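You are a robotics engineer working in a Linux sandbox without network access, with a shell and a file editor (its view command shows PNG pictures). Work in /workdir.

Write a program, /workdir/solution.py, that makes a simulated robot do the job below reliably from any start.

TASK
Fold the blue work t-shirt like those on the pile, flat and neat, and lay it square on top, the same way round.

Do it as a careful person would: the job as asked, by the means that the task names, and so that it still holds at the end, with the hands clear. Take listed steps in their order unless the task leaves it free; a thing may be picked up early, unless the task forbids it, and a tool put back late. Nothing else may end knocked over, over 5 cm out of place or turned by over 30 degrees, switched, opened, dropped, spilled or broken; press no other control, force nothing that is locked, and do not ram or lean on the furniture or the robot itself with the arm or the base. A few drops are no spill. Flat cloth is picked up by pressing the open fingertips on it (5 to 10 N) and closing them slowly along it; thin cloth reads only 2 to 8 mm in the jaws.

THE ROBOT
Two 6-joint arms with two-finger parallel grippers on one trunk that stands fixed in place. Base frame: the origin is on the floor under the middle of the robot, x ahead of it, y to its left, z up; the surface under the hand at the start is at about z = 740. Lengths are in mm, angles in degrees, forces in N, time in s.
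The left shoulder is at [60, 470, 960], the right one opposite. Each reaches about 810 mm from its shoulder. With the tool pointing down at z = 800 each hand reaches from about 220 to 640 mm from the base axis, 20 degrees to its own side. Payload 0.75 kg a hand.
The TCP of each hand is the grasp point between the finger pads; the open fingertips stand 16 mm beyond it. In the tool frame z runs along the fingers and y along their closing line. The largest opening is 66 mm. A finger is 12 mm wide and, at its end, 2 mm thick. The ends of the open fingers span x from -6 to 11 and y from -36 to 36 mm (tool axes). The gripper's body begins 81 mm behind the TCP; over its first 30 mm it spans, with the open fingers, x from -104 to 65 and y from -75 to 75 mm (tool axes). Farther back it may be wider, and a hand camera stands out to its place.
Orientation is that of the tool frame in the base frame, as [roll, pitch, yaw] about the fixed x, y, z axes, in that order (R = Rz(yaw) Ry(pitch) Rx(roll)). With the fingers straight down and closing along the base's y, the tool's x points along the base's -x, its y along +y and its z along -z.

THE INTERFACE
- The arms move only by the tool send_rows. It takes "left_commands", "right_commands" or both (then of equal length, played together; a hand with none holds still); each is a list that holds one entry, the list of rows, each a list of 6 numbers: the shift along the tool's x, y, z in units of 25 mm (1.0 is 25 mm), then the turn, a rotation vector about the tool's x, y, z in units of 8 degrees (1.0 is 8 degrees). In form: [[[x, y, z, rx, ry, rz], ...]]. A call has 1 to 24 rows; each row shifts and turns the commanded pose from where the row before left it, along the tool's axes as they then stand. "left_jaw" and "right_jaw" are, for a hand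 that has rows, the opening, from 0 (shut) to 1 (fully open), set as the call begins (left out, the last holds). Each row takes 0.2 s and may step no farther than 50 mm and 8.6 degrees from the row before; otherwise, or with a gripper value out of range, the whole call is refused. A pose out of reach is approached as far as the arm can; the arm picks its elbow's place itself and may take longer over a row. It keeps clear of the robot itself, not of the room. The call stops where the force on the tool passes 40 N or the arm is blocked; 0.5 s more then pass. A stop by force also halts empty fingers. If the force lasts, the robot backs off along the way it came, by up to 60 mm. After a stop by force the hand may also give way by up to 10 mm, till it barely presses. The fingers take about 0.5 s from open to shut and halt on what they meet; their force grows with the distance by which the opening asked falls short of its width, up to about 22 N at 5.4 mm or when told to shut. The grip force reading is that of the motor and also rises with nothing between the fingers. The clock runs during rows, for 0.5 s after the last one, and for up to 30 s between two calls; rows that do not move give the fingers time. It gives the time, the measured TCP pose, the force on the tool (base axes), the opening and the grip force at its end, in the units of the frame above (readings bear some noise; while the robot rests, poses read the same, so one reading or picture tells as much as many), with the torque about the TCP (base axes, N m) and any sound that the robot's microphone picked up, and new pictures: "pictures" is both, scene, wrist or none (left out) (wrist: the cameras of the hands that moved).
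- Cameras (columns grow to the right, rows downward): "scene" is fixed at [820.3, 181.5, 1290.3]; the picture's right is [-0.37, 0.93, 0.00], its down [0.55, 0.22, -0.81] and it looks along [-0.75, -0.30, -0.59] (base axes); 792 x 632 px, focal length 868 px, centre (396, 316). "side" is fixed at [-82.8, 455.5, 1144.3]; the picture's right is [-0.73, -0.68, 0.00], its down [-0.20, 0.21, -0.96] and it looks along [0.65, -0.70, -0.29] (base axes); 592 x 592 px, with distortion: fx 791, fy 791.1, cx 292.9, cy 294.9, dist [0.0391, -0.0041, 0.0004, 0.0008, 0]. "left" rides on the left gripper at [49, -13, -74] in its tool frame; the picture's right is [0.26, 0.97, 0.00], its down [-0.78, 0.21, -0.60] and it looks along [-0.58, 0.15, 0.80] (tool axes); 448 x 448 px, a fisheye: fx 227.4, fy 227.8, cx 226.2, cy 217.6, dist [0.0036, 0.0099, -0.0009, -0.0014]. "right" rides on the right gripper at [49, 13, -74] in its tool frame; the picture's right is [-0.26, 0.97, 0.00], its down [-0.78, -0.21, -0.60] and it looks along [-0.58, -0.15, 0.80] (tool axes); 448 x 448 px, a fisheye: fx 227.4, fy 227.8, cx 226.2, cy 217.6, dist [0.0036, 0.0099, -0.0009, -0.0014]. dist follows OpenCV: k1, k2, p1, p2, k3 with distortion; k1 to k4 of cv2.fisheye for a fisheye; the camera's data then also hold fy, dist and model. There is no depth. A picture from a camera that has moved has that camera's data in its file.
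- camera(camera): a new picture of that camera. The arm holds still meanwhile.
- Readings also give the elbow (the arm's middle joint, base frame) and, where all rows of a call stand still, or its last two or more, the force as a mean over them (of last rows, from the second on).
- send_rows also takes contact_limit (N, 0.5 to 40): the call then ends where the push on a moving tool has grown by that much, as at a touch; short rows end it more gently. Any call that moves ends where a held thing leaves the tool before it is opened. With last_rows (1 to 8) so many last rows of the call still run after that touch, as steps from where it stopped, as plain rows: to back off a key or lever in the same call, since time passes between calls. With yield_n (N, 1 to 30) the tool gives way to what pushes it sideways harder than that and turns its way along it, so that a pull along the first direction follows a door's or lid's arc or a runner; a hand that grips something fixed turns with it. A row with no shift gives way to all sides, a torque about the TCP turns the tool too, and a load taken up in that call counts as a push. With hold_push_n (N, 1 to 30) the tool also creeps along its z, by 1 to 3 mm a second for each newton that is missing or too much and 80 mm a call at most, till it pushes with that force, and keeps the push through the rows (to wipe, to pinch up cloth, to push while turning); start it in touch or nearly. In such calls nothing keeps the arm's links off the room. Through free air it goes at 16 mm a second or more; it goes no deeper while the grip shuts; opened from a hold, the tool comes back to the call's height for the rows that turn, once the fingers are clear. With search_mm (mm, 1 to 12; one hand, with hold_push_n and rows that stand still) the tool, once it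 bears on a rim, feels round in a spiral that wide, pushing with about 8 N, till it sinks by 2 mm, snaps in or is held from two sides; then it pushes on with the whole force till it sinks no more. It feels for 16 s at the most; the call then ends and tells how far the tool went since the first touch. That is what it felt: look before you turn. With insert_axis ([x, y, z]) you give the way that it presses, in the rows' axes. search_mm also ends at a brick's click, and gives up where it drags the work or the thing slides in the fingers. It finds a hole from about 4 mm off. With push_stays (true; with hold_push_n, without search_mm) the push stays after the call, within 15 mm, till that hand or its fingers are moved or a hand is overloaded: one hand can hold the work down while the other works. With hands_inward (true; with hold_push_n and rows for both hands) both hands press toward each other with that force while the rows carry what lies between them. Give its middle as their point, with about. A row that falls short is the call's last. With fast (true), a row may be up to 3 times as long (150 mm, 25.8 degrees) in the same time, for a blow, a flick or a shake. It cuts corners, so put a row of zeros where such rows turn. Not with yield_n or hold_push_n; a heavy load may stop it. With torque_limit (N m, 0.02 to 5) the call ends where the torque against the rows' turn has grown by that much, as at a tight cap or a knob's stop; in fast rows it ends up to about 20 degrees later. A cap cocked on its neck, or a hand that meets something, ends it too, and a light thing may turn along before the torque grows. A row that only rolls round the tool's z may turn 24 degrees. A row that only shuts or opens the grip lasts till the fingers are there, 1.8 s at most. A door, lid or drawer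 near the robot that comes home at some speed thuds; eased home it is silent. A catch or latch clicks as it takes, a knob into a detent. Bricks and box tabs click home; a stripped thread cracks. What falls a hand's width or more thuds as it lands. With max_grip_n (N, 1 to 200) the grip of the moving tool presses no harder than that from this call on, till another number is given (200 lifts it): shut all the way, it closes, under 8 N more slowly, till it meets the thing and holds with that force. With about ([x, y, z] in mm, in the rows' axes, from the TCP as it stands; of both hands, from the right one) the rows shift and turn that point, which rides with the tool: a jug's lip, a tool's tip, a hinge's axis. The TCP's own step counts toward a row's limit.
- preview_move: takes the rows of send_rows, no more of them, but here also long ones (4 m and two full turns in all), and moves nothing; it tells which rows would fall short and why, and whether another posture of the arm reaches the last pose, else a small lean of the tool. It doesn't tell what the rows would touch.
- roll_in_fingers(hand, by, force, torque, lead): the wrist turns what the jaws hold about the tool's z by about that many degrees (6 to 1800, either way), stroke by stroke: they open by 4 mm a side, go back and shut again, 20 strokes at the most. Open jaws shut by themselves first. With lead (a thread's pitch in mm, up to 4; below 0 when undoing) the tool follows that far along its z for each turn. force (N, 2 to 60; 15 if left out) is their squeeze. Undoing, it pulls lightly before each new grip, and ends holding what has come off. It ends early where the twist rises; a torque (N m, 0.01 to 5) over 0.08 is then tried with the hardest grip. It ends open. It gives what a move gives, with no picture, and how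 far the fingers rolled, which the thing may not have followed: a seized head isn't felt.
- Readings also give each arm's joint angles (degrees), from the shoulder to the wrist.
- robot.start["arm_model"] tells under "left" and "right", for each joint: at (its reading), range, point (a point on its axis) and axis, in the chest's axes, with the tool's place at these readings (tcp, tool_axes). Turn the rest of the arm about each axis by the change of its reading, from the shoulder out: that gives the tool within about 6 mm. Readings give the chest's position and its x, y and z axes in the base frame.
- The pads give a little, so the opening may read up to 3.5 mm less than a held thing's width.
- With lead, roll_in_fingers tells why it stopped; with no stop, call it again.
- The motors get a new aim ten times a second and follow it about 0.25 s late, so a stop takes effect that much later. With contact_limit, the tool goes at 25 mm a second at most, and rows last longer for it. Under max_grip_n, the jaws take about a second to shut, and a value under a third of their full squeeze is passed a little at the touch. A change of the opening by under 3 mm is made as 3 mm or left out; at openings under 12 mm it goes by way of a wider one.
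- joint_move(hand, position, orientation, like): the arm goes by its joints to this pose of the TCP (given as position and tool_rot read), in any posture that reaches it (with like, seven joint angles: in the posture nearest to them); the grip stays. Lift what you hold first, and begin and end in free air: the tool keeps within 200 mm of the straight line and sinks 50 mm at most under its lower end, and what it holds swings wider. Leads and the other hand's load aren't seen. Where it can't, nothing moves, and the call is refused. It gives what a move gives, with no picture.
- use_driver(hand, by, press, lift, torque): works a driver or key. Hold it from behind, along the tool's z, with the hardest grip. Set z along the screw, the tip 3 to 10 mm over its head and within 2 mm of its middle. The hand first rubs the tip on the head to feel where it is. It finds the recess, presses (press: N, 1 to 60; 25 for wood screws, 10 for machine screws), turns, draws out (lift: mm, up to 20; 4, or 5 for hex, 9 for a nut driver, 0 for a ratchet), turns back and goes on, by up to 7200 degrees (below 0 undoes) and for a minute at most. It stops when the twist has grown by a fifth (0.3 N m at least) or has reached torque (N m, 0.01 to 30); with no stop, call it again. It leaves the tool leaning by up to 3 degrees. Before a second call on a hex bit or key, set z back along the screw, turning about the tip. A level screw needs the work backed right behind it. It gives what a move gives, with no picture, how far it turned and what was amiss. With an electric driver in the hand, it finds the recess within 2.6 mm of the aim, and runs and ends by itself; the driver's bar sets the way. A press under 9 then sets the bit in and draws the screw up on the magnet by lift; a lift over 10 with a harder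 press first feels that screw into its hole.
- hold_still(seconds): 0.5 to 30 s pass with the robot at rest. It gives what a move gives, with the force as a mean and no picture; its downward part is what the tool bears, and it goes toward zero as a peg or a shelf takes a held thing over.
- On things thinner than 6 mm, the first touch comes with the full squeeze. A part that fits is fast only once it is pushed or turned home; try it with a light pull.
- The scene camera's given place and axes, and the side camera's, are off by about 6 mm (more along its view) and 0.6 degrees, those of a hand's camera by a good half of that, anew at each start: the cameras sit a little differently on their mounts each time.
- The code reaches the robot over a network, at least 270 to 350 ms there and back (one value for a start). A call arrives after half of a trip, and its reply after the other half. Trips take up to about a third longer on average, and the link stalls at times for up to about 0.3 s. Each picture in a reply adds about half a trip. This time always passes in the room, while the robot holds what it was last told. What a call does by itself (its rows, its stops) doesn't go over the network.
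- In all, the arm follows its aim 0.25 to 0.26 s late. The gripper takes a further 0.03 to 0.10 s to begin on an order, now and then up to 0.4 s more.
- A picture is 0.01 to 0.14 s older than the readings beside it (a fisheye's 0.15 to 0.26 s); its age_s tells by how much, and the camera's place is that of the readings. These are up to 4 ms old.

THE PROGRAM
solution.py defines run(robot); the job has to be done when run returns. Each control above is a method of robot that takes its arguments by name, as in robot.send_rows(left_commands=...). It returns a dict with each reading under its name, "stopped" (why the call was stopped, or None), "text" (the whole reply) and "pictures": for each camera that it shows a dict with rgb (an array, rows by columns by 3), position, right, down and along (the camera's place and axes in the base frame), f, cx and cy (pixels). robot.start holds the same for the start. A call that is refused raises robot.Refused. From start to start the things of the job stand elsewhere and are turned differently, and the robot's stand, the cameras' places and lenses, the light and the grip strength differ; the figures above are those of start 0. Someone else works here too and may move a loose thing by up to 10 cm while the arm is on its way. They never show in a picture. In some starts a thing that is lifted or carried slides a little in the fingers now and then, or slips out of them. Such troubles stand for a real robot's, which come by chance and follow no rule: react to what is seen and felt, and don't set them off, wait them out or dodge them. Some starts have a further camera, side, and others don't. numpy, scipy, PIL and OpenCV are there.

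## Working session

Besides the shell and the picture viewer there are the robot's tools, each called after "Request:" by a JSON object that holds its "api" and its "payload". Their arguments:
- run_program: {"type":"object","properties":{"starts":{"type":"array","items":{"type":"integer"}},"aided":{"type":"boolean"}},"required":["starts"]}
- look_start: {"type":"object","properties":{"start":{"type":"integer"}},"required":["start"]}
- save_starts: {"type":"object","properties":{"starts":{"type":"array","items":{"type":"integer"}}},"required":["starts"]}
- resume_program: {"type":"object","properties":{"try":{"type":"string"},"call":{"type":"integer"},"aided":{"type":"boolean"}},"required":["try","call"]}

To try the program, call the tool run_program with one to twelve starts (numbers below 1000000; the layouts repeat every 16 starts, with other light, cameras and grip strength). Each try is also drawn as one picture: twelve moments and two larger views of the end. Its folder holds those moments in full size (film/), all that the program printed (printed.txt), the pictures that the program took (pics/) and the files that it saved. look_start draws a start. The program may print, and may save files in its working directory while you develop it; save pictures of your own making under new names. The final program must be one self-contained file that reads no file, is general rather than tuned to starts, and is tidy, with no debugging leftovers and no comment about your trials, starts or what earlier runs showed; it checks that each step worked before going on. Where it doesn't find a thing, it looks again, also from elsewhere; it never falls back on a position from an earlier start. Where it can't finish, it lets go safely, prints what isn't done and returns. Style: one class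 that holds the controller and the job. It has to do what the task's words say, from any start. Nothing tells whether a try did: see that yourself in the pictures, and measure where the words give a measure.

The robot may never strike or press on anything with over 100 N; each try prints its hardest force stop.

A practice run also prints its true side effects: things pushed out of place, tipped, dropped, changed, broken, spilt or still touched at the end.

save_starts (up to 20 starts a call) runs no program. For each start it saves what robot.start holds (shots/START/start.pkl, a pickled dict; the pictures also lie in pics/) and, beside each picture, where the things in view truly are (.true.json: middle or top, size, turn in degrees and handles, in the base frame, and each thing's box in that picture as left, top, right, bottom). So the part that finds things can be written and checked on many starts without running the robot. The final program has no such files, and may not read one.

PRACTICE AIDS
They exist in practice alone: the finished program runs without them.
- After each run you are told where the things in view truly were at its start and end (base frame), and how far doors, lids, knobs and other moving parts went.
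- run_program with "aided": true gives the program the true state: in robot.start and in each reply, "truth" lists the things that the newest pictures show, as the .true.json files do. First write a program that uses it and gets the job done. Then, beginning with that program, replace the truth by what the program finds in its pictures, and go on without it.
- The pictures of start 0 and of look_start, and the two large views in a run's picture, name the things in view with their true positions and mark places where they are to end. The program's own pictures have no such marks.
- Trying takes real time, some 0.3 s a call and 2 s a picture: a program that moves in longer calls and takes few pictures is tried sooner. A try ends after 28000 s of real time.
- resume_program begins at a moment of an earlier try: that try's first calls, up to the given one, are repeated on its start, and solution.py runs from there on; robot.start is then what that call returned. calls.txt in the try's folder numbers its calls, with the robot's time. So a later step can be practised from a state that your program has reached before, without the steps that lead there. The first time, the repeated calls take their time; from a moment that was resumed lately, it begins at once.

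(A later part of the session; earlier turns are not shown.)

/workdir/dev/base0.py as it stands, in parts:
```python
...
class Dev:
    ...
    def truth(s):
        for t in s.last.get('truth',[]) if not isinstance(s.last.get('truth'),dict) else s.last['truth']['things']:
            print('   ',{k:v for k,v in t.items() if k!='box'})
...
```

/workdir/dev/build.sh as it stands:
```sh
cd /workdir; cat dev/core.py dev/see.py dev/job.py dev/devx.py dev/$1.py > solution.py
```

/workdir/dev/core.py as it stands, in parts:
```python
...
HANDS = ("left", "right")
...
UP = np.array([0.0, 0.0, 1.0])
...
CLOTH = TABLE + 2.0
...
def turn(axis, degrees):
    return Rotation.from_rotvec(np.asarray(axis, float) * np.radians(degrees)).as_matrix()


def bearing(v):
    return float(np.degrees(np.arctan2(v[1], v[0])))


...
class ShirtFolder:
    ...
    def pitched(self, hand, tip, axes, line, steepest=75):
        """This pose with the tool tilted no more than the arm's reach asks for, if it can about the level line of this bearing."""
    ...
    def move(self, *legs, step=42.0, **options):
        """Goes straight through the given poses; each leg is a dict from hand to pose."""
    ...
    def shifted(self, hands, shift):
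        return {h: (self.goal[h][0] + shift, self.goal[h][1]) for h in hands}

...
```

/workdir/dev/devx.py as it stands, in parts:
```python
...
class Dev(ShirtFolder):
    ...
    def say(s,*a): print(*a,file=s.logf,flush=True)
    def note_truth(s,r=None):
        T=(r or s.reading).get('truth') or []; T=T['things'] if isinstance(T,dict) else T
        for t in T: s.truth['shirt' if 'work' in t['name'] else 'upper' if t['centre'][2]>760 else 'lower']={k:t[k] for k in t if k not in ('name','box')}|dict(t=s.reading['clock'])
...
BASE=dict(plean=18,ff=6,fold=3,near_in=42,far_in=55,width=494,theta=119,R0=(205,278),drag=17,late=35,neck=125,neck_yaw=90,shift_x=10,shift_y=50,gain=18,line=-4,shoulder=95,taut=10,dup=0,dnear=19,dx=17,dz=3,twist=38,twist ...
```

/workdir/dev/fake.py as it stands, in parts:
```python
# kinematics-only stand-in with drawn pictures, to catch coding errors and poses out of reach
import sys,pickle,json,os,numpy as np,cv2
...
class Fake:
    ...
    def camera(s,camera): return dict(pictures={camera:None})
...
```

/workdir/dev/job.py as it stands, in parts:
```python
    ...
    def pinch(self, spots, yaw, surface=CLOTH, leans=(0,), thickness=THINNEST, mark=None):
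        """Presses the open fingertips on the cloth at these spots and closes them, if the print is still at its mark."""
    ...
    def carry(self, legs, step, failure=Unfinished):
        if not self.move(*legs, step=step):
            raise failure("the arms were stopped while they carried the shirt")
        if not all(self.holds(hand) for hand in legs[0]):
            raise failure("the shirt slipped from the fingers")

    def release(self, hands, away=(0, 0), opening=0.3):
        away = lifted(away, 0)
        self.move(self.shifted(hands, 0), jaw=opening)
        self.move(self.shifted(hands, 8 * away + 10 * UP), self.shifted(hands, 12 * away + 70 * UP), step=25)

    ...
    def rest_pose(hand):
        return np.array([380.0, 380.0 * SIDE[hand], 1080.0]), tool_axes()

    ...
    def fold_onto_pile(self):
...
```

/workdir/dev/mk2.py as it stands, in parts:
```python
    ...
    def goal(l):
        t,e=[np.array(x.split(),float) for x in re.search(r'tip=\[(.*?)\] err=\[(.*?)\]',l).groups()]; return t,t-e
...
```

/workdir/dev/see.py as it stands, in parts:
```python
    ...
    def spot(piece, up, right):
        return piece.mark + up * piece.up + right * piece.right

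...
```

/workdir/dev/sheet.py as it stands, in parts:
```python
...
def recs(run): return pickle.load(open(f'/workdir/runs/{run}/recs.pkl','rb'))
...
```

```bash
cd /workdir && ls dev runs | head -120; for f in dev/e1[0-6].py; do echo "# $f"; cut -c1-700 $f | head -12; done; grep -v "^STATE\|^TRUTH" runs/026_start12/log.txt | cut -c1-210 | awk '{print}' | sed -n '1,400p' | grep "fold_sides\|pat_flat\|check_fold\|FOUND"
```

```text
dev:
base0.py
build.sh
buildr.sh
calib.py
calib2.py
core.py
core_old.py
core_x3.py
core_x4.py
core_x6.py
devx.py
e1.py
e10.py
e11.py
e12.py
e13.py
e14.py
e15.py
e16.py
e17.py
e18.py
e2.py
e3.py
e3b.py
e4.py
e5.py
e6.py
e7.py
e8.py
e9.py
fake.py
job.py
job_classic.py
job_old.py
job_x3.py
job_x4.py
job_x5.py
job_x6.py
job_x7.py
lays.py
mk.sh
mk2.py
off.py
r1.py
r2.py
resume.py
see.py
see_old.py
see_x3.py
see_x4.py
sheet.py
show.py
states.py
t1.py
tab.py
tab2.py
tab3.py
tab4.py
tab5.py
vis.py

runs:
002_start1
003_start4
004_start13
004_start4
004_start5
004_start7
005_start0
005_start1
005_start10
005_start11
005_start2
005_start3
005_start4
005_start5
005_start6
005_start7
005_start8
005_start9
006_start1
007_start0
007_start12
007_start13
007_start3
007_start4
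007_start5
007_start7
007_start9
008_start0
008_start1
008_start12
008_start13
008_start14
008_start2
008_start3
008_start4
008_start5
008_start7
008_start8
008_start9
009_start10
009_start12
009_start13
009_start5
010_start13
011_start12
011_start13
011_start4
011_start8
012_start12
012_start13
012_start4
012_start5
012_start7
012_start8
013_start8
014_start12
014_start13
# dev/e10.py
def run(robot):
    d=Dev(robot); d.V=dict(BASE)
    d.V.update({0:dict(neck=100,spread=0.4,gather=25),8:dict(far_at=100),12:dict(swap=40,far_at=100),7:dict(shoulder=100,dx=-5),1:dict(slack=85)}.get(d.lay,{})); d.say('V',d.V)
    try: d.work()
    except Unfinished as e: print('NOT DONE',e)
# dev/e11.py
def run(robot):
    d=Dev(robot); d.V=dict(BASE)
    d.V.update({13:dict(end_angle=90),8:dict(),12:dict(end_angle=72,pile_a=-5.0),10:dict(high=50,via=(40,15)),4:dict(),0:dict(neck_yaw=90,end_angle=88,via=(30,15)),7:dict(spread=0.5),1:dict(neck_yaw=90,high=45),5:dict(neck=140),3:dict(end_angle=85,high=18)}.get(d.lay,{})); d.say('V',d.V)
    try: d.work()
    except Unfinished as e: print('NOT DONE',e)
# dev/e12.py
LAYS=dict(base={},drag=dict(slope=1.45),roll=dict(ry=35,rh=-35),dip=dict(dip=45),tilt=dict(rh=25,tilt=25),taut=dict(taut=28),rolltaut=dict(ry=25,rh=-15,slope=1.3,taut=18))
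class Ex(Dev):
    def fold_sides(self, hold, pile):
        self.pinch({"right": hold.start}, hold.angle, CLOTH + 3, leans=(25, 17, 9), least=self.V["least"])
        hold.axes["right"] = turn(UP, -hold.angle) @ self.goal["right"][1]
        span0=hold.span; surface = pile.top + 8
        names=list(LAYS); k=self.V['first']; names=names[k:]+names[:k]
        for n,name in enumerate(names):
            P=dict(slope=1.05,ry=0,rh=0,dip=0,tilt=0,taut=10)|LAYS[name]
            hold.span=span0+P['taut']
            up = (pile.low + pile.high - hold.span - self.V["shoulder"]) / 2 + 19
            def held(start, angle, height):
# dev/e13.py
def run(robot):
    d=Dev(robot); d.V=dict(BASE)
    d.V.update({12:dict(dip=0),7:dict(dip=0,drag=60,late=60),0:dict(dip=45,drag=60,late=35),5:dict(dip=45,neck_yaw=0,gain=-15),8:dict(drag=30,late=50)}.get(d.lay,{})); d.say('V',d.V)
    d.work()
# dev/e14.py
def run(robot):
    d=Dev(robot); d.V=dict(BASE,snap=True)
    h,e={13:(295,-140),12:(295,-110),8:(270,-140),4:(270,-110),0:(315,-140),7:(240,-140),1:(240,-110),5:(290,-90)}[d.lay]
    d.V.update(drag_at=h,end_y=e,lead=max(10,(330-h)*.6)); d.say('V',d.V)
    d.fold_across(d.draw_within_reach(d.survey()))
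# dev/e15.py
def table_fold(self,hold):
    hold.span += self.V["taut"]
    pile=SimpleNamespace(**vars(self.pile)|dict(mark=np.array([386.,-36.]),angle=0.,up=heading(0),right=heading(-90),top=742.))
    up = (pile.low + pile.high) / 2 - hold.middle + self.V["dup"]
    def held(start, angle, height):
        return {h: self.pitched(h, *pose, angle) for h, pose in self.held(hold, start, angle, height).items()}
    def above(right, height, twist):
        return held(self.spot(pile, up, right), pile.angle + bearing((hold.span, twist)), pile.top + 8 + height)
    near, far, wide = pile.sides[0] + self.V["dnear"], pile.sides[1] + self.V["dx"], pile.width + self.V["dz"]
    tw, tw2, dip = self.V["twist"], self.V["twist2"], self.V["dip"]
    self.carry([held(hold.start + [15, 0], hold.angle, CLOTH + 70), held(hold.start + [30, 20], hold.angle - 5, CLOTH + 330),
                held(hold.start + [10, 90], hold.angle/2, CLOTH + 500), above(far - 210, wide + 225, tw2)], 32)
# dev/e16.py
def pitched2(self, hand, tip, axes, line, first):
    out = unit((tip - self.shoulder[hand])[:2])
    square = heading(line + 90) * np.sign(heading(line + 90) @ out)
    options = []
    for share in np.linspace(0, 1, 5):
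        hinge = lifted(heading(bearing(square + share * (out - square)) - 90), 0)
        for pitch in range(first, 46 + int(40 * share), 3):
            pose = tip, turn(hinge, pitch) @ axes
            stretch, straight = self.limits(hand, *self.motor_pose(hand, *pose))
            options.append((max(stretch + 8, straight), len(options), pose))
            if options[-1][0] < 0:
                return pose
FOUND survey:pile mark=[ 527.5 -498.6] top=772.2 ang=2.2 tri=2.6 low=-156 high=200 sides=[-140.6  138.4] L=356 W=279 mid=[ 549.7 -496.7] cpu=1.6
FOUND survey:shirt mark=[446.1 170.2] top=741.9 ang=90.0 tri=90.4 low=-484 high=209 sides=[-204.8  185.2] L=693 W=390 mid=[436.2  32.9] cpu=1.5
FOUND draw_within_reach:shirt mark=[450.2 184.6] top=744.9 ang=90.4 tri=89.7 low=-486 high=207 sides=[-209.8  179.7] L=693 W=390 mid=[436.1  45.1] cpu=1.2
FOUND fold_across:shirt mark=[497.9 170.6] top=744.2 ang=119.0 tri=118.7 low=-160 high=207 sides=[-277.6  257.3] L=367 W=535 mid=[477.5 186.5] cpu=1.1
FOUND :pile mark=[ 528.  -498.1] top=772.1 ang=2.0 tri=2.5 low=-155 high=202 sides=[-139.9  138.2] L=356 W=278 mid=[ 551.3 -496.4] cpu=0.8
FOUND slide_pile:pile mark=[ 475.  -306.4] top=772.0 ang=25.4 tri=25.7 low=-157 high=202 sides=[-137.7  138.9] L=359 W=277 mid=[ 495.8 -297.2] cpu=0.3
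FOUND slide_pile:pile mark=[ 423.3 -185.2] top=771.8 ang=24.0 tri=24.5 low=-157 high=202 sides=[-137.8  138.5] L=359 W=276 mid=[ 443.8 -176.5] cpu=0.4
FOUND slide_pile:pile mark=[388.2 -38.3] top=771.7 ang=2.2 tri=0.6 low=-157 high=201 sides=[-257.3  135.6] L=358 W=393 mid=[408.2  23.3] cpu=0.3
fold_sides/pinch         #71 t=186.5 r tip=[313.6 139.9 823.6] err=[ 2.5 -0.9 -2.6] lean=25 F=[ -6.7 -12.7   0.4] w=66.1 g=0.1 q=[ 58.  40.  17.  62. -42.] 
fold_sides/pinch         #72 t=187.8 r tip=[313.3 142.1 776.7] err=[2.3 1.4 4.4] lean=25 F=[1.  1.8 2.4] w=66.1 g=0.2 q=[ 63.  41.  19.  58. -44.] 
fold_sides/pinch         #73 t=189.2 r tip=[314.5 141.8 747.4] err=[5.6 2.3 5.2] lean=25 F=[1.3 1.9 2. ] w=66.1 g=0.0 q=[ 65.  42.  19.  54. -45.] 
fold_sides/pinch         #74 t=190.3 r tip=[314.3 141.7 744.5] err=[5.5 2.2 7.2] lean=25 F=[-4.9 -9.9  6.3] w=66.1 g=0.0 q=[ 65.  42.  19.  54. -45.] 
fold_sides/pinch         #75 t=191.3 r tip=[314.5 142.4 744.1] err=[5.7 3.  8.2] lean=25 F=[ -5.6 -12.    8.5] w=66.1 g=0.1 q=[ 66.  41.  19.  54. -45.] 
fold_sides/pinch         #76 t=194.4 r tip=[314.1 144.  744. ] err=[5.3 4.5 8.2] lean=25 F=[ -5.7 -10.9   7.1] w=6.2 g=29.9 q=[ 66.  41.  19.  54. -45.] 
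fold_sides               #78 t=203.5 l tip=[ 507.2   28.  1265.3] err=[-5.1 -0.6 -0.2] lean=73 F=[-7.1  5.2 -4.2] w=5.6 g=27.8 q=[19. 51. 36. 45. 39.] 
fold_sides               #78 t=203.5 r tip=[ 250.8   15.2 1262. ] err=[ 5.7 -0.8 -2.8] lean=50 F=[ 0.2 -4.9 -7.1] w=5.6 g=27.8 q=[ 8. 50. -9. 74. 74.] 
fold_sides               #79 t=208.1 l tip=[ 501.8 -163.5 1048.2] err=[-8.6 -7.7  2.6] lean=75 F=[-3.5  4.1  0.9] w=5.6 g=27.8 q=[ 48.  43. -21.  14.  91.] 
fold_sides               #79 t=208.1 r tip=[ 246.2 -192.3 1044.6] err=[ 0.6  1.8 -0.2] lean=25 F=[3.5 6.2 1.5] w=5.6 g=27.6 q=[-14. 109. -20.  76.  61.] 
fold_sides               #80 t=212.6 l tip=[504.9  85.8 794.8] err=[-7.2 -9.7 -1.9] lean=25 F=[ 5.8 -9.6  0.6] w=5.3 g=27.1 q=[ 44.  74. -22.  45.  54.] 
fold_sides               #80 t=212.6 r tip=[252.8  79.2 796.9] err=[ 7.8 -3.7  0.9] lean=26 F=[ -1.  -12.4   3. ] w=5.6 g=27.5 q=[ 52.  57. -24.  68.  82.] 
fold_sides/release       #81 t=219.4 l tip=[504.   85.3 794.7] err=[ -8.1 -10.2  -1.9] lean=25 F=[ 0.3 -1.1  0.1] w=20.2 g=0.1 q=[ 44.  74. -22.  45.  54.] 
fold_sides/release       #81 t=219.4 r tip=[249.5  82.1 796.4] err=[ 4.5 -0.8  0.4] lean=26 F=[-1.3 -8.2  1.2] w=19.6 g=0.5 q=[ 53.  57. -24.  68.  82.] 
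fold_sides/release       #82 t=221.1 l tip=[509.3 108.2 851.7] err=[ -2.8   0.7 -14.9] lean=24 F=[ 1.  -0.1 -3.2] w=19.3 g=0.1 q=[ 38.  73. -20.  53.  49.] 
fold_sides/release       #82 t=221.1 r tip=[246.8  91.7 845.9] err=[  1.9  -3.2 -20. ] lean=25 F=[-0.1  0.6 -4. ] w=19.6 g=0.0 q=[ 53.  46. -23.  80.  77.] 
fold_sides               #83 t=223.9 l tip=[ 379.3  379.5 1076.5] err=[-0.7 -0.5 -3.5] lean=1 F=[ 3.4 -0.3 -0.7] w=19.3 g=0.1 q=[-5. 90.  1. 96. 14.] 
pat_flat                 #86 t=238.4 r tip=[ 486.  -142.7  851. ] err=[ -1.9  -1.2 -13.9] lean=11 F=[-0.5  0.  -4.5] w=66.1 g=0.1 q=[ 34.  77.   3.  59. -57.] 
check_fold/look          #87 t=241.3 r tip=[ 347.   -89.7 1127.1] err=[-0.2  2.5  1. ] lean=10 F=[-5.9 -7.7 -7.7] w=66.1 g=0.1 q=[ 22.  43.   3. 106. -17.] 
check_fold/look          #88 t=244.6 r tip=[ 348.   -89.3 1125.6] err=[ 0.8  3.  -0.5] lean=10 F=[2.5 3.4 3.7] w=66.1 g=0.0 q=[ 22.  43.   3. 106.  47.] 
FOUND check_fold:folded shirt mark=[383.3 -31.8] top=794.0 ang=-4.8 tri=-1.2 low=-159 high=208 sides=[-151.5  149.8] L=367 W=301 mid=[407.7 -33.1] cpu=0.3
```

```bash
cd /workdir && ls runs/026_start12 runs/026_start12/film; cat runs/026_start12/printed.txt | cut -c1-1200; ls -la --time-style=full-iso runs/026_start*/log.txt | cut -c30-
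```

```text
runs/026_start12:
calls.txt
film
film.png
log.txt
pics
printed.txt
recs.pkl
solution.py

runs/026_start12/film:
00_0s.png
01_19s.png
02_34s.png
03_51s.png
04_70s.png
05_92s.png
06_106s.png
07_128s.png
08_156s.png
09_187s.png
10_213s.png
11_245s.png
[]
0 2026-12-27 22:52:27.904897531 +0000 runs/026_start0/log.txt
5 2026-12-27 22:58:45.432880576 +0000 runs/026_start1/log.txt
3 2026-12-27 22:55:28.116889437 +0000 runs/026_start10/log.txt
0 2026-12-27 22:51:59.088898825 +0000 runs/026_start12/log.txt
3 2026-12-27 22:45:07.980917287 +0000 runs/026_start13/log.txt
6 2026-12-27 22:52:38.628897049 +0000 runs/026_start15/log.txt
1 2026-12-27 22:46:51.008912660 +0000 runs/026_start2/log.txt
6 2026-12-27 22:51:58.100898869 +0000 runs/026_start3/log.txt
5 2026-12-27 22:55:57.060888138 +0000 runs/026_start4/log.txt
0 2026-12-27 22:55:35.468889107 +0000 runs/026_start5/log.txt
1 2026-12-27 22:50:24.988903051 +0000 runs/026_start7/log.txt
8 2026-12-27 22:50:07.452903838 +0000 runs/026_start8/log.txt
```

```bash
cd /workdir && cat > dev/e19.py <<'EOF'
LAYS=dict(base={},x42=dict(xr=42),z30=dict(zr=30),both=dict(xr=38,zr=22,zl=6),both_d0=dict(xr=38,zr=22,zl=6,dip=0),
          both_d35=dict(xr=38,zr=22,zl=6,dip=35),x60=dict(xr=60,xl=-25,dip=0),arc=dict(xr=38,zr=22,zl=6,arc=22),sag=dict(xr=38,zr=22,zl=6,arc=-22))
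class Ex(Dev):
    def fold_sides(self, hold):
        self.pinch({"right": hold.left_at}, hold.angle, CLOTH + 3, leans=(25, 17, 9), thickness=4.5)
        hold.axes["right"] = turn(UP, -hold.angle) @ self.goal["right"][1]
        hold.span += self.V["taut"]
        pile = self.pile
        up = (pile.low + pile.high) / 2 - hold.middle + self.V["dup"]
        def held(start, angle, height, tilt=0):
            return {h: self.pitched(h, p + UP * tilt * (h == "left"), a, angle) for h, (p, a) in self.held(hold, start, angle, height).items()}
        def above(right, height, twist, tilt=0):
            return held(self.spot(pile, up, right), pile.angle + bearing((hold.span, twist)), pile.top + 8 + height, tilt)
        names=list(LAYS); k=self.V['first']%len(names); names=(names[k:]+names[:k])[:8]
        for n,name in enumerate(names):
            P=dict(xr=17,xl=-21,zr=3,zl=3,dip=15,arc=0)|LAYS[name]
            near, far, wide = pile.sides[0] + self.V["dnear"], pile.sides[1] + P['xr'], pile.width + P['zr']
            tw, tw2, dip, tilt, arc = P['xr']-P['xl'], self.V["twist2"], P["dip"], P['zl']-P['zr'], P['arc']
            f0,w0=pile.sides[1]+17,pile.width+3
            if n==0:
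                self.carry([held(hold.start - [10, 0], hold.angle, CLOTH + 70),
                    held(hold.start - [15, 20], hold.angle - 5, CLOTH + 330),
                    held(hold.start - [30, 60], (hold.angle + pile.angle) / 2, CLOTH + 500),
                    above(f0 - 210, w0 + 205, tw2)], 32)
            else:
                self.carry([above(near+10,150,tw2),above(f0 - 210, w0 + 205, tw2)], 40)
            self.carry([above(f0 - 184, w0 + 175, tw2), above(far, wide, tw, tilt), above(far, wide - dip, tw, tilt)], 22)
            if self.lay in (12,0,7,5): self.shot('turn '+name)
            mid=(pile.sides[1]+17-110+(P['xr']-17)*.6, w0-110-dip/3+(P['zr']-3)*.6)
            self.carry([above(mid[0]+arc, mid[1]+arc, (tw + tw2) / 2, tilt*.6), above(near + 30, 42, tw2), above(near, 18, tw2)], 22)
            self.shot('lay '+name); self.say('LAY',name,n,repr({k:self.truth[k] for k in ('shirt','upper')}))
        self.release(HANDS, -pile.right)
        self.move(self.shifted(["left"], 80 * UP), {"left": self.rest_pose("left")})
    def shot(s,tag):
        r=s.robot.camera(camera='scene'); s.note_truth(r); s.recs.append((tag,[('scene',r['pictures']['scene'])],dict(s.truth)))
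        pickle.dump(s.recs,open('recs.pkl','wb'))
def run(robot):
    d=Ex(robot); d.V=dict(BASE); d.V['first']=[13,12,8,4,10,6,0,7,9,5,11,14].index(d.lay) if d.lay in [13,12,8,4,10,6,0,7,9,5,11,14] else 0
    print(d.fold_onto_pile())
EOF
sh dev/build.sh e19; cat dev/fake.py | head -60; sed -n 1,200p dev/e12.py | tail -22
```

```text
# kinematics-only stand-in with drawn pictures, to catch coding errors and poses out of reach
import sys,pickle,json,os,numpy as np,cv2
from scipy.spatial.transform import Rotation as Rot
PILE={0:(441,-531,-89),1:(465,-625,-88),2:(450,-526,-87),4:(513,-540,-90),5:(516,-625,-90),6:(456,-632,-91),12:(551,-494,-88),13:(440,-437,-90),10:(433,-478,-89)}
def hd(a): return np.array([np.cos(np.radians(a)),np.sin(np.radians(a))])
class Fake:
    class Refused(Exception): pass
    def __init__(s,n):
        s.start=pickle.load(open(f'/workdir/shots/{n}/start.pkl','rb')); oy=json.load(open(f'/workdir/shots/{n}/pics/000_right.true.json'))['things'][0]['centre'][1]
        s.st=dict(s.start); s.P={h:(np.array(s.st[h+'_position']),Rot.from_euler('xyz',s.st[h+'_tool_rot'],degrees=True).as_matrix()) for h in ('left','right')}; s.n=0
        s.rel={h:(s.P[h][1].T@(np.array(c['position'])-s.P[h][0]),s.P[h][1].T@np.array([c['right'],c['down'],c['along']]).T,c) for h,c in s.start['pictures'].items() if h in s.P}
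        x,y,a=PILE.get(n,(480,oy-540,-89))
        s.shirt=dict(mark=np.array([447,oy+115.]),a=90,low=-480,sides=(-205,185),z=742); s.pile=dict(mark=np.array([x-25.,y]),a=a+90,low=-155,sides=(-143,143),z=774)
        s.start=dict(s.start,pictures={h:s.draw(h) for h in s.P}); s.st=dict(s.start)
    def draw(s,h):
        t,A,c=s.rel[h]; p,R=s.P[h]; o=p+R@t; A=R@A
        v,u=np.indices((448,448)); a=(u-c['cx'])/c['f']; b=(v-c['cy'])/c['fy']; r=np.hypot(a,b)+1e-9; th=r
        for _ in range(3): th=r/np.polyval([*c['dist'][::-1],1],th**2)
        d=np.dstack([np.sin(th)*a/r,np.sin(th)*b/r,np.cos(th)])@A.T; im=np.zeros((448,448,3),'u1')+np.uint8([205,190,172])
        for q in sorted((s.shirt,s.pile),key=lambda q:q['z']):
            xy=o[:2]+d[...,:2]*((q['z']-o[2])/np.minimum(d[...,2],-1e-3))[...,None]-q['mark']; U=xy@hd(q['a']); W=xy@hd(q['a']-90)
            im[(U>q['low'])&(U<207-np.abs(np.abs(W)-70)*.3)&(W>q['sides'][0])&(W<q['sides'][1])]=(90,125,170)
            if q.get('sleeve'): im[(W>0)&(W<315)&(U>-60)&(U<79+(315-W)*.6)&(U<190)]=(90,125,170)
            if not q.get('down'): im[(U>-27)&(np.abs(W)<(54-U)*.58)]=(235,210,95)
        return dict(c,rgb=im,position=o.tolist(),right=A[:,0].tolist(),down=A[:,1].tolist(),along=A[:,2].tolist())
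    def send_rows(s,**k):
        s.st=dict(s.st,pictures={}); s.n+=1
        for h in s.P:
            if h+'_commands' not in k: continue
            p,R=s.P[h]; rows=k[h+'_commands'][0]; assert 1<=len(rows)<=24
            for r in rows:
                assert np.linalg.norm(r[:3])<=2 and np.linalg.norm(r[3:])*8<=8.6,r
                p=p+R@r[:3]*25; R=R@Rot.from_rotvec(np.radians(r[3:])*8).as_matrix()
            s.P[h]=p,R; s.st[h+'_position']=p.tolist(); s.st[h+'_tool_rot']=Rot.from_matrix(R).as_euler('xyz',degrees=True).tolist(); s.st[h+'_wrist_force']=[0,0,8]
            if h+'_jaw' in k: s.st[h+'_gripper_width']=max(6,66*k[h+'_jaw'])
            if k.get('pictures'): s.st['pictures'][h]=s.draw(h)
        s.st['text']=''; s.st['clock']+=len(rows)*.2+.85
        return s.st
    def camera(s,camera): return dict(pictures={camera:None})
    def preview_move(s,**k): return dict(text='every row is in reach')
def hook(C,f):
    def wrap(name,fn):
        old=getattr(C,name)
        def new(s,*a,**k):
            r=old(s,*a,**k); fn(s,r,*a,**k); return r
        setattr(C,name,new)
    def released(s,r,*a,**k):
        who=s.stack_names(); p=min((s.goal[h][0] for h in ('left','right')),key=lambda p:p[0])
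        if 'fold_across' in who: f.shirt.update(mark=p[:2]+200*hd(28)+135*hd(118),a=118,low=-155,sides=(-243,243),z=748)
        if 'draw_within' in who: f.shirt['mark']=s.goal['left'][0][:2]+[0,-107]
        if 'draw_aside' in who: f.shirt['mark']=s.goal['right'][0][:2]+[150,120]; f.shirt['a']=75
        if 'fold_sides' in who: f.shirt.update(mark=f.pile['mark'].copy(),a=f.pile['a'],sides=(-141,141),z=795); f.on=True
    def pushed(s,r,*a,**k):
        for q in (f.pile,f.shirt)[:1+f.on]: q.update(a=s.last_note['angle']); q['mark']=s.last_note['expect']-25*hd(q['a'])
    f.on=False
    wrap('note',lambda s,r,tag,**k: setattr(s,'last_note',k))
    wrap('release',released); wrap('push_pile',pushed)
if __name__=='__main__':
    src=open('/workdir/solution.py').read(); os.makedirs('/workdir/tmp/f',exist_ok=True); os.chdir('/workdir/tmp/f')
    for n in sys.argv[1:]:
            top=above(max(far - 200*s,near-5), turn_at + 205,0,t)
            if n==0: self.carry([held(hold.start + [15, 0], hold.angle, CLOTH + 70), held(hold.start + [15, -20], hold.angle - 5, CLOTH + 330), held(hold.start + [0, -60], (hold.angle + pile.angle) / 2, CLOTH + 500), top], 32)
            else: self.carry([above(near+40,80),above(near+120,300),top],35)
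            self.carry([above(far - 175*s, turn_at + 175,0,t), above(far - 90*s, turn_at + 90,ry/2,(t+rh)/2), above(far, turn_at,ry,rh)]+([above(far, turn_at-P['dip'],ry,rh)] if P['dip'] else []), 22)
            if n<1 or 'side' in self.cams: self.cams,keep={'side'}&self.cams or {'scene'},self.cams; self.note("turning "+name); self.cams=keep
            self.carry([above(far - 110, turn_at - 110-P['dip']/3,ry/2,rh/2), above(near + 55, 42), above(near + 25, 18)], 22)
            self.cams,keep={'scene'},self.cams; self.note("laid "+name); self.cams=keep
        self.release(HANDS, -pile.right)
        self.move(self.shifted(["left"], 80 * UP), {"left": self.rest_pose("left")})
        f=self.find_folded("folded shirt", pile.mark, pile.top + 22, doubt=8); self.note('released')
        for u,r in ((pile.low+45,pile.sides[1]-45),(pile.low+110,pile.sides[1]-40)):
            p=lambda z:{'right':(lifted(self.spot(pile,u,r),z+self.level['right']),tool_axes(20))}
            self.move(p(pile.top+110),jaw=0.7); self.move(p(pile.top+8),step=16,hold=1); self.move(p(pile.top+90),step=30)
        self.find_folded("patted shirt", pile.mark, pile.top + 22, doubt=8); self.note('patted')
        raise Unfinished('end')
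def run(robot):
    d=Ex(robot); d.V=dict(BASE); k=[13,8,12,4,0,7,1,5].index(d.lay); d.V['first']=k%7
    if d.lay in (13,4,7,1): d.V.update(near_in=42,far_at=100,slack=60)
    else: d.V.update(slack=62)
    d.say('V',d.V)
    try: d.work()
    except Unfinished as e: print('NOT DONE',e)
```

```bash
cd /workdir && sed -i "s/{k:self.truth\[k\] for k/{k:self.truth.get(k) for k/" dev/e19.py && sh dev/build.sh e19 && time python3 dev/fake.py 13 2>&1 | tail -5; grep "fold_sides" tmp/f/log.txt | cut -c1-150 | tail -60 | awk 'NR%1==0' | head -50
```

```text
[]
calls 81 clock 248
fold_sides/pinch         #48 t=115.5 r tip=[297.2 139.6 824.6] err=[-0.  0.  0.] lean=25 F=[0 0 8] w=66.0 g=0.0 q=[ 27.  52.   0. 103.  62.] 
fold_sides/pinch         #49 t=116.7 r tip=[297.2 139.6 770.6] err=[-0.  0.  0.] lean=25 F=[0 0 8] w=66.0 g=0.0 q=[ 27.  52.   0. 103.  62.] 
fold_sides/pinch         #50 t=118.2 r tip=[297.2 139.6 740.6] err=[-0.  0.  0.] lean=25 F=[0 0 8] w=66.0 g=0.0 q=[ 27.  52.   0. 103.  62.] 
fold_sides/pinch         #51 t=119.4 r tip=[297.2 139.6 740.6] err=[-0.  0.  0.] lean=25 F=[0 0 8] w=6 g=0.0 q=[ 27.  52.   0. 103.  62.] 
fold_sides               #53 t=128.1 l tip=[ 507.9   18.4 1273.6] err=[ 0. -0. -0.] lean=75 F=[0 0 8] w=6 g=0.1 q=[-4. 92.  0. 92. 38.] 
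fold_sides               #53 t=128.1 r tip=[ 252.9    9.3 1273.6] err=[-0.  0.  0.] lean=50 F=[0 0 8] w=6 g=0.0 q=[ 27.  52.   0. 103.  62.] 
fold_sides               #54 t=132.2 l tip=[ 503.3 -166.  1053.6] err=[-0. -0. -0.] lean=77 F=[0 0 8] w=6 g=0.1 q=[-4. 92.  0. 92. 38.] 
fold_sides               #54 t=132.2 r tip=[ 250.6 -200.7 1053.6] err=[-0.  0.  0.] lean=25 F=[0 0 8] w=6 g=0.0 q=[ 27.  52.   0. 103.  62.] 
fold_sides               #55 t=136.6 l tip=[508.7  94.  796. ] err=[-0. -0. -0.] lean=25 F=[0 0 8] w=6 g=0.1 q=[-4. 92.  0. 92. 38.] 
fold_sides               #55 t=136.6 r tip=[253.8  84.8 796. ] err=[-0. -0.  0.] lean=25 F=[0 0 8] w=6 g=0.0 q=[ 27.  52.   0. 103.  62.] 
fold_sides               #57 t=140.1 l tip=[ 507.9   18.4 1273.6] err=[-0. -0. -0.] lean=75 F=[0 0 8] w=6 g=0.1 q=[-4. 92.  0. 92. 38.] 
fold_sides               #57 t=140.1 r tip=[ 252.9    9.3 1273.6] err=[-0.  0.  0.] lean=50 F=[0 0 8] w=6 g=0.0 q=[ 27.  52.   0. 103.  62.] 
fold_sides               #58 t=144.1 l tip=[ 498.6 -167.3 1053.6] err=[-0. -0. -0.] lean=76 F=[0 0 8] w=6 g=0.1 q=[-4. 92.  0. 92. 38.] 
fold_sides               #58 t=144.1 r tip=[ 250.3 -225.7 1053.6] err=[-0.  0.  0.] lean=25 F=[0 0 8] w=6 g=0.0 q=[ 27.  52.   0. 103.  62.] 
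fold_sides               #59 t=149.0 l tip=[508.7  94.  796. ] err=[-0. -0. -0.] lean=25 F=[0 0 8] w=6 g=0.1 q=[-4. 92.  0. 92. 38.] 
fold_sides               #59 t=149.0 r tip=[253.8  84.8 796. ] err=[-0. -0.  0.] lean=25 F=[0 0 8] w=6 g=0.0 q=[ 27.  52.   0. 103.  62.] 
fold_sides               #61 t=152.4 l tip=[ 507.9   18.4 1273.6] err=[-0. -0. -0.] lean=75 F=[0 0 8] w=6 g=0.1 q=[-4. 92.  0. 92. 38.] 
fold_sides               #61 t=152.4 r tip=[ 252.9    9.3 1273.6] err=[-0.  0.  0.] lean=50 F=[0 0 8] w=6 g=0.0 q=[ 27.  52.   0. 103.  62.] 
fold_sides               #62 t=156.2 l tip=[ 503.3 -166.  1053.6] err=[-0. -0. -0.] lean=77 F=[0 0 8] w=6 g=0.1 q=[-4. 92.  0. 92. 38.] 
fold_sides               #62 t=156.2 r tip=[ 250.6 -200.7 1080.6] err=[-0.  0.  0.] lean=25 F=[0 0 8] w=6 g=0.0 q=[ 27.  52.   0. 103.  62.] 
fold_sides               #63 t=161.1 l tip=[508.7  94.  796. ] err=[ 0. -0. -0.] lean=25 F=[0 0 8] w=6 g=0.1 q=[-4. 92.  0. 92. 38.] 
fold_sides               #63 t=161.1 r tip=[253.8  84.8 796. ] err=[-0. -0.  0.] lean=25 F=[0 0 8] w=6 g=0.0 q=[ 27.  52.   0. 103.  62.] 
fold_sides               #65 t=164.5 l tip=[ 507.9   18.4 1273.6] err=[ 0. -0.  0.] lean=75 F=[0 0 8] w=6 g=0.1 q=[-4. 92.  0. 92. 38.] 
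fold_sides               #65 t=164.5 r tip=[ 252.9    9.3 1273.6] err=[-0.  0.  0.] lean=50 F=[0 0 8] w=6 g=0.0 q=[ 27.  52.   0. 103.  62.] 
fold_sides               #66 t=168.4 l tip=[ 499.5 -167.  1056.6] err=[-0. -0. -0.] lean=77 F=[0 0 8] w=6 g=0.1 q=[-4. 92.  0. 92. 38.] 
fold_sides               #66 t=168.4 r tip=[ 250.4 -221.7 1072.6] err=[-0.  0.  0.] lean=25 F=[0 0 8] w=6 g=0.0 q=[ 27.  52.   0. 103.  62.] 
fold_sides               #67 t=173.2 l tip=[508.7  94.  796. ] err=[ 0. -0.  0.] lean=25 F=[0 0 8] w=6 g=0.1 q=[-4. 92.  0. 92. 38.] 
fold_sides               #67 t=173.2 r tip=[253.8  84.8 796. ] err=[-0. -0.  0.] lean=25 F=[0 0 8] w=6 g=0.0 q=[ 27.  52.   0. 103.  62.] 
fold_sides               #69 t=176.7 l tip=[ 507.9   18.4 1273.6] err=[-0. -0.  0.] lean=75 F=[0 0 8] w=6 g=0.1 q=[-4. 92.  0. 92. 38.] 
fold_sides               #69 t=176.7 r tip=[ 252.9    9.3 1273.6] err=[-0.  0.  0.] lean=50 F=[0 0 8] w=6 g=0.0 q=[ 27.  52.   0. 103.  62.] 
fold_sides               #70 t=180.5 l tip=[ 499.5 -167.  1071.6] err=[-0. -0. -0.] lean=78 F=[0 0 8] w=6 g=0.1 q=[-4. 92.  0. 92. 38.] 
fold_sides               #70 t=180.5 r tip=[ 250.4 -221.7 1087.6] err=[-0.  0.  0.] lean=25 F=[0 0 8] w=6 g=0.0 q=[ 27.  52.   0. 103.  62.] 
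fold_sides               #71 t=185.4 l tip=[508.7  94.  796. ] err=[ 0.  0. -0.] lean=25 F=[0 0 8] w=6 g=0.1 q=[-4. 92.  0. 92. 38.] 
fold_sides               #71 t=185.4 r tip=[253.8  84.8 796. ] err=[-0. -0.  0.] lean=25 F=[0 0 8] w=6 g=0.0 q=[ 27.  52.   0. 103.  62.] 
fold_sides               #73 t=188.8 l tip=[ 507.9   18.4 1273.6] err=[-0. -0. -0.] lean=75 F=[0 0 8] w=6 g=0.1 q=[-4. 92.  0. 92. 38.] 
fold_sides               #73 t=188.8 r tip=[ 252.9    9.3 1273.6] err=[-0.  0.  0.] lean=50 F=[0 0 8] w=6 g=0.0 q=[ 27.  52.   0. 103.  62.] 
fold_sides               #74 t=192.9 l tip=[ 499.5 -167.  1036.6] err=[-0. -0. -0.] lean=75 F=[0 0 8] w=6 g=0.1 q=[-4. 92.  0. 92. 38.] 
fold_sides               #74 t=192.9 r tip=[ 250.4 -221.7 1052.6] err=[-0.  0.  0.] lean=25 F=[0 0 8] w=6 g=0.0 q=[ 27.  52.   0. 103.  62.] 
fold_sides               #75 t=197.5 l tip=[508.7  94.  796. ] err=[ 0.  0. -0.] lean=25 F=[0 0 8] w=6 g=0.1 q=[-4. 92.  0. 92. 38.] 
fold_sides               #75 t=197.5 r tip=[253.8  84.8 796. ] err=[ 0. -0.  0.] lean=25 F=[0 0 8] w=6 g=0.0 q=[ 27.  52.   0. 103.  62.] 
fold_sides               #77 t=201.0 l tip=[ 507.9   18.4 1273.6] err=[-0. -0. -0.] lean=75 F=[0 0 8] w=6 g=0.1 q=[-4. 92.  0. 92. 38.] 
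fold_sides               #77 t=201.0 r tip=[ 252.9    9.3 1273.6] err=[-0.  0.  0.] lean=50 F=[0 0 8] w=6 g=0.0 q=[ 27.  52.   0. 103.  62.] 
fold_sides               #78 t=205.2 l tip=[ 493.  -165.8 1068.6] err=[-0. -0. -0.] lean=78 F=[0 0 8] w=6 g=0.1 q=[-4. 92.  0. 92. 38.] 
fold_sides               #78 t=205.2 r tip=[ 250.1 -243.7 1068.6] err=[-0.  0.  0.] lean=25 F=[0 0 8] w=6 g=0.0 q=[ 27.  52.   0. 103.  62.] 
fold_sides               #79 t=210.3 l tip=[508.7  94.  796. ] err=[0. 0. 0.] lean=25 F=[0 0 8] w=6 g=0.1 q=[-4. 92.  0. 92. 38.] 
fold_sides               #79 t=210.3 r tip=[253.8  84.8 796. ] err=[ 0. -0.  0.] lean=25 F=[0 0 8] w=6 g=0.0 q=[ 27.  52.   0. 103.  62.] 
fold_sides               #81 t=213.7 l tip=[ 507.9   18.4 1273.6] err=[-0. -0. -0.] lean=75 F=[0 0 8] w=6 g=0.1 q=[-4. 92.  0. 92. 38.] 
fold_sides               #81 t=213.7 r tip=[ 252.9    9.3 1273.6] err=[-0.  0.  0.] lean=50 F=[0 0 8] w=6 g=0.0 q=[ 27.  52.   0. 103.  62.] 
fold_sides               #82 t=217.6 l tip=[ 499.5 -167.  1056.6] err=[-0.  0. -0.] lean=77 F=[0 0 8] w=6 g=0.1 q=[-4. 92.  0. 92. 38.] 
fold_sides               #82 t=217.6 r tip=[ 250.4 -221.7 1072.6] err=[-0.  0.  0.] lean=25 F=[0 0 8] w=6 g=0.0 q=[ 27.  52.   0. 103.  62.] 
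real	0m12.476s
user	0m12.717s
sys	0m0.479s
```

Request:
{"api": "run_program", "payload": {"starts": [13,12,8,4,10,6,0,7,9,5,11,14], "aided": true}}

```text
start 13: the program ran to its end; ended at 298 s after 106 calls; force stops 0; side effects: shirt pile was pushed out of place; shirt is still touched; picture: runs/027_start13/film.png
truly, at the start (base frame, mm): blue work t-shirt middle [438.0, 106.0, 744.0], its own corners (two of the hem, then the upper outer ends) [[238.0, -264.0, 742.0], [605.0, -251.0, 742.0], [694.0, 300.0, 742.0], [211.0, 278.0, 658.0]], the middle of its top edge [445.0, 416.0, 742.0], 78% lying open
truly, at the end (base frame, mm): blue work t-shirt middle [339.0, -44.0, 788.0], its own corners (two of the hem, then the upper outer ends) [[237.0, -76.0, 785.0], [297.0, 9.0, 781.0], [443.0, -9.0, 791.0], [460.0, -76.0, 786.0]], the middle of its top edge [566.0, -32.0, 781.0], 32% lying open; folded blue t-shirt middle [410.0, -24.0, 769.0], turned -89.0 degrees; folded blue t-shirt middle [404.0, -32.0, 750.0], turned -92.0 degrees
['the shirt sticks out past the pile']

start 12: the program ran to its end; ended at 342 s after 127 calls; force stops 0; side effects: shirt pile was pushed out of place; shirt is still touched; picture: runs/027_start12/film.png
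truly, at the start (base frame, mm): blue work t-shirt middle [438.0, 56.0, 744.0], its own corners (two of the hem, then the upper outer ends) [[238.0, -314.0, 742.0], [605.0, -302.0, 742.0], [695.0, 250.0, 742.0], [211.0, 228.0, 658.0]], the middle of its top edge [445.0, 366.0, 742.0], 78% lying open; folded blue t-shirt middle [551.0, -494.0, 769.0], turned -88.0 degrees; folded blue t-shirt middle [545.0, -489.0, 750.0], turned -90.0 degrees
truly, at the end (base frame, mm): blue work t-shirt middle [337.0, -56.0, 785.0], its own corners (two of the hem, then the upper outer ends) [[197.0, -108.0, 735.0], [226.0, 3.0, 760.0], [464.0, -14.0, 780.0], [442.0, -75.0, 792.0]], the middle of its top edge [576.0, -40.0, 781.0], 32% lying open; folded blue t-shirt middle [417.0, -30.0, 769.0], turned -89.0 degrees; folded blue t-shirt middle [411.0, -34.0, 750.0], turned -91.0 degrees
['the shirt sticks out past the pile']

start 8: the program ran to its end; ended at 320 s after 115 calls; force stops 0; side effects: shirt pile was pushed out of place; picture: runs/027_start8/film.png
truly, at the start (base frame, mm): blue work t-shirt middle [438.0, 56.0, 744.0], its own corners (two of the hem, then the upper outer ends) [[238.0, -314.0, 742.0], [605.0, -302.0, 742.0], [695.0, 250.0, 742.0], [211.0, 228.0, 658.0]], the middle of its top edge [445.0, 366.0, 742.0], 78% lying open; folded blue t-shirt middle [461.0, -492.0, 769.0], turned -90.0 degrees; folded blue t-shirt middle [455.0, -486.0, 750.0], turned -92.0 degrees
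truly, at the end (base frame, mm): blue work t-shirt middle [382.0, -39.0, 791.0], its own corners (two of the hem, then the upper outer ends) [[521.0, -16.0, 781.0], [424.0, 5.0, 781.0], [460.0, -28.0, 788.0], [456.0, -85.0, 796.0]], the middle of its top edge [580.0, -42.0, 781.0], 31% lying open; folded blue t-shirt middle [424.0, -28.0, 769.0], turned -89.0 degrees; folded blue t-shirt middle [416.0, -34.0, 750.0], turned -91.0 degrees
['the shirt sticks out past the pile']

start 4: the program ran to its end; ended at 330 s after 118 calls; force stops 0; side effects: shirt pile was pushed out of place; shirt is still touched; picture: runs/027_start4/film.png
truly, at the start (base frame, mm): blue work t-shirt middle [438.0, 6.0, 744.0], its own corners (two of the hem, then the upper outer ends) [[238.0, -364.0, 742.0], [605.0, -352.0, 742.0], [695.0, 200.0, 742.0], [211.0, 178.0, 658.0]], the middle of its top edge [445.0, 316.0, 742.0], 78% lying open; folded blue t-shirt middle [513.0, -540.0, 769.0], turned -90.0 degrees; folded blue t-shirt middle [507.0, -534.0, 750.0], turned -93.0 degrees
truly, at the end (base frame, mm): blue work t-shirt middle [342.0, -53.0, 791.0], its own corners (two of the hem, then the upper outer ends) [[215.0, -76.0, 772.0], [302.0, 2.0, 781.0], [461.0, -15.0, 780.0], [451.0, -82.0, 787.0]], the middle of its top edge [578.0, -39.0, 781.0], 32% lying open; folded blue t-shirt middle [414.0, -36.0, 769.0], turned -89.0 degrees; folded blue t-shirt middle [406.0, -39.0, 750.0], turned -91.0 degrees
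['the shirt sticks out past the pile']

start 10: the program ran to its end; ended at 315 s after 112 calls; force stops 0; side effects: shirt pile was pushed out of place; picture: runs/027_start10/film.png
truly, at the start (base frame, mm): blue work t-shirt middle [438.0, 56.0, 744.0], its own corners (two of the hem, then the upper outer ends) [[238.0, -314.0, 742.0], [605.0, -302.0, 742.0], [695.0, 250.0, 742.0], [211.0, 228.0, 658.0]], the middle of its top edge [445.0, 366.0, 742.0], 78% lying open; folded blue t-shirt middle [433.0, -478.0, 769.0], turned -89.0 degrees
truly, at the end (base frame, mm): blue work t-shirt middle [365.0, -44.0, 794.0], its own corners (two of the hem, then the upper outer ends) [[447.0, -89.0, 789.0], [421.0, -17.0, 784.0], [472.0, -13.0, 786.0], [429.0, -69.0, 787.0]], the middle of its top edge [561.0, -52.0, 781.0], 29% lying open; folded blue t-shirt middle [414.0, -35.0, 769.0], turned -90.0 degrees; folded blue t-shirt middle [406.0, -44.0, 750.0], turned -92.0 degrees
['the shirt sticks out past the pile']

start 6: the program ran to its end; ended at 319 s after 115 calls; force stops 1, the hardest at 42 N; side effects: shirt pile was pushed out of place; shirt is still touched; picture: runs/027_start6/film.png
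truly, at the start (base frame, mm): blue work t-shirt middle [438.0, -94.0, 744.0], its own corners (two of the hem, then the upper outer ends) [[238.0, -464.0, 742.0], [605.0, -451.0, 742.0], [694.0, 100.0, 742.0], [211.0, 78.0, 658.0]], the middle of its top edge [445.0, 216.0, 742.0], 78% lying open; folded blue t-shirt middle [456.0, -632.0, 769.0], turned -91.0 degrees; folded blue t-shirt middle [450.0, -626.0, 750.0], turned -94.0 degrees
truly, at the end (base frame, mm): blue work t-shirt middle [333.0, -53.0, 787.0], its own corners (two of the hem, then the upper outer ends) [[221.0, -82.0, 764.0], [239.0, 36.0, 780.0], [433.0, 19.0, 780.0], [445.0, -79.0, 785.0]], the middle of its top edge [563.0, -44.0, 781.0], 30% lying open; folded blue t-shirt middle [414.0, -25.0, 769.0], turned -90.0 degrees; folded blue t-shirt middle [406.0, -33.0, 750.0], turned -91.0 degrees; rotor vane middle [371.0, 674.0, 745.0], turned -6.0 degrees
['the shirt sticks out past the pile']

start 0: the program ran to its end; ended at 330 s after 127 calls; force stops 1, the hardest at 40 N; side effects: shirt pile was pushed out of place; picture: runs/027_start0/film.png
truly, at the start (base frame, mm): blue work t-shirt middle [438.0, 6.0, 744.0], its own corners (two of the hem, then the upper outer ends) [[238.0, -364.0, 742.0], [605.0, -352.0, 742.0], [695.0, 200.0, 742.0], [211.0, 178.0, 658.0]], the middle of its top edge [445.0, 316.0, 742.0], 78% lying open
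truly, at the end (base frame, mm): blue work t-shirt middle [339.0, -47.0, 788.0], its own corners (two of the hem, then the upper outer ends) [[305.0, -114.0, 793.0], [286.0, 29.0, 781.0], [433.0, 6.0, 780.0], [428.0, -73.0, 787.0]], the middle of its top edge [573.0, -41.0, 781.0], 32% lying open; folded blue t-shirt middle [410.0, -29.0, 769.0], turned -89.0 degrees; folded blue t-shirt middle [403.0, -35.0, 750.0], turned -91.0 degrees
['the shirt sticks out past the pile']

start 7: the program ran to its end; ended at 324 s after 121 calls; force stops 0; side effects: shirt pile was pushed out of place; shirt is still touched; picture: runs/027_start7/film.png
truly, at the start (base frame, mm): blue work t-shirt middle [438.0, -44.0, 744.0], its own corners (two of the hem, then the upper outer ends) [[238.0, -414.0, 742.0], [605.0, -402.0, 742.0], [695.0, 150.0, 742.0], [211.0, 128.0, 658.0]], the middle of its top edge [445.0, 266.0, 742.0], 78% lying open
truly, at the end (base frame, mm): blue work t-shirt middle [328.0, -54.0, 788.0], its own corners (two of the hem, then the upper outer ends) [[213.0, -78.0, 774.0], [262.0, 7.0, 781.0], [428.0, -29.0, 780.0], [433.0, -86.0, 793.0]], the middle of its top edge [560.0, -50.0, 781.0], 31% lying open; folded blue t-shirt middle [413.0, -35.0, 769.0], turned -89.0 degrees; folded blue t-shirt middle [405.0, -39.0, 750.0], turned -91.0 degrees
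['the shirt sticks out past the pile']

start 9: the program ran to its end; ended at 343 s after 115 calls; force stops 0; side effects: shirt pile was pushed out of place; shirt is still touched; picture: runs/027_start9/film.png
truly, at the start (base frame, mm): blue work t-shirt middle [438.0, -44.0, 744.0], its own corners (two of the hem, then the upper outer ends) [[238.0, -414.0, 742.0], [605.0, -402.0, 742.0], [695.0, 150.0, 742.0], [211.0, 128.0, 658.0]], the middle of its top edge [445.0, 266.0, 742.0], 78% lying open; folded blue t-shirt middle [511.0, -576.0, 769.0], turned -89.0 degrees; folded blue t-shirt middle [505.0, -570.0, 750.0], turned -92.0 degrees
truly, at the end (base frame, mm): blue work t-shirt middle [350.0, -52.0, 785.0], its own corners (two of the hem, then the upper outer ends) [[214.0, -76.0, 765.0], [277.0, 27.0, 781.0], [463.0, 14.0, 780.0], [460.0, -73.0, 785.0]], the middle of its top edge [585.0, -52.0, 781.0], 31% lying open; folded blue t-shirt middle [427.0, 10.0, 769.0], turned -95.0 degrees
['the shirt sticks out past the pile']

start 5: the program ran to its end; ended at 342 s after 127 calls; force stops 0; side effects: shirt pile was pushed out of place; shirt is still touched; picture: runs/027_start5/film.png
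truly, at the start (base frame, mm): blue work t-shirt middle [438.0, -94.0, 744.0], its own corners (two of the hem, then the upper outer ends) [[238.0, -464.0, 742.0], [605.0, -452.0, 742.0], [695.0, 100.0, 742.0], [211.0, 78.0, 658.0]], the middle of its top edge [445.0, 216.0, 742.0], 78% lying open; folded blue t-shirt middle [516.0, -625.0, 769.0], turned -90.0 degrees; folded blue t-shirt middle [510.0, -619.0, 750.0], turned -92.0 degrees
truly, at the end (base frame, mm): blue work t-shirt middle [344.0, -60.0, 786.0], its own corners (two of the hem, then the upper outer ends) [[260.0, -93.0, 785.0], [246.0, 15.0, 775.0], [448.0, 0.0, 782.0], [467.0, -87.0, 793.0]], the middle of its top edge [575.0, -51.0, 781.0], 32% lying open; folded blue t-shirt middle [428.0, -35.0, 769.0], turned -88.0 degrees
['the shirt sticks out past the pile']

start 11: the program ran to its end; ended at 338 s after 118 calls; force stops 0; side effects: shirt pile was pushed out of place; picture: runs/027_start11/film.png
truly, at the start (base frame, mm): blue work t-shirt middle [438.0, -44.0, 744.0], its own corners (two of the hem, then the upper outer ends) [[238.0, -414.0, 742.0], [605.0, -402.0, 742.0], [695.0, 150.0, 742.0], [211.0, 128.0, 658.0]], the middle of its top edge [445.0, 266.0, 742.0], 78% lying open; folded blue t-shirt middle [476.0, -583.0, 769.0], turned -85.0 degrees; folded blue t-shirt middle [469.0, -578.0, 750.0], turned -88.0 degrees
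truly, at the end (base frame, mm): blue work t-shirt middle [347.0, -55.0, 778.0], its own corners (two of the hem, then the upper outer ends) [[348.0, -152.0, 748.0], [264.0, 17.0, 781.0], [455.0, -13.0, 780.0], [449.0, -83.0, 784.0]], the middle of its top edge [570.0, -52.0, 782.0], 31% lying open; folded blue t-shirt middle [411.0, 29.0, 769.0], turned -94.0 degrees; folded blue t-shirt middle [403.0, 23.0, 750.0], turned -96.0 degrees
['the shirt sticks out past the pile']

start 14: the program ran to its end; ended at 322 s after 113 calls; force stops 0; side effects: shirt pile was pushed out of place; picture: runs/027_start14/film.png
truly, at the start (base frame, mm): blue work t-shirt middle [438.0, -44.0, 744.0], its own corners (two of the hem, then the upper outer ends) [[238.0, -414.0, 742.0], [605.0, -401.0, 742.0], [694.0, 150.0, 742.0], [211.0, 128.0, 658.0]], the middle of its top edge [445.0, 266.0, 742.0], 78% lying open; folded blue t-shirt middle [444.0, -588.0, 769.0], turned -86.0 degrees; folded blue t-shirt middle [438.0, -583.0, 750.0], turned -89.0 degrees
truly, at the end (base frame, mm): blue work t-shirt middle [341.0, -56.0, 785.0], its own corners (two of the hem, then the upper outer ends) [[293.0, -88.0, 784.0], [244.0, 18.0, 781.0], [445.0, 2.0, 780.0], [445.0, -87.0, 785.0]], the middle of its top edge [572.0, -45.0, 782.0], 32% lying open; folded blue t-shirt middle [415.0, -28.0, 769.0], turned -90.0 degrees; folded blue t-shirt middle [408.0, -35.0, 750.0], turned -91.0 degrees
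['the shirt sticks out past the pile']
```

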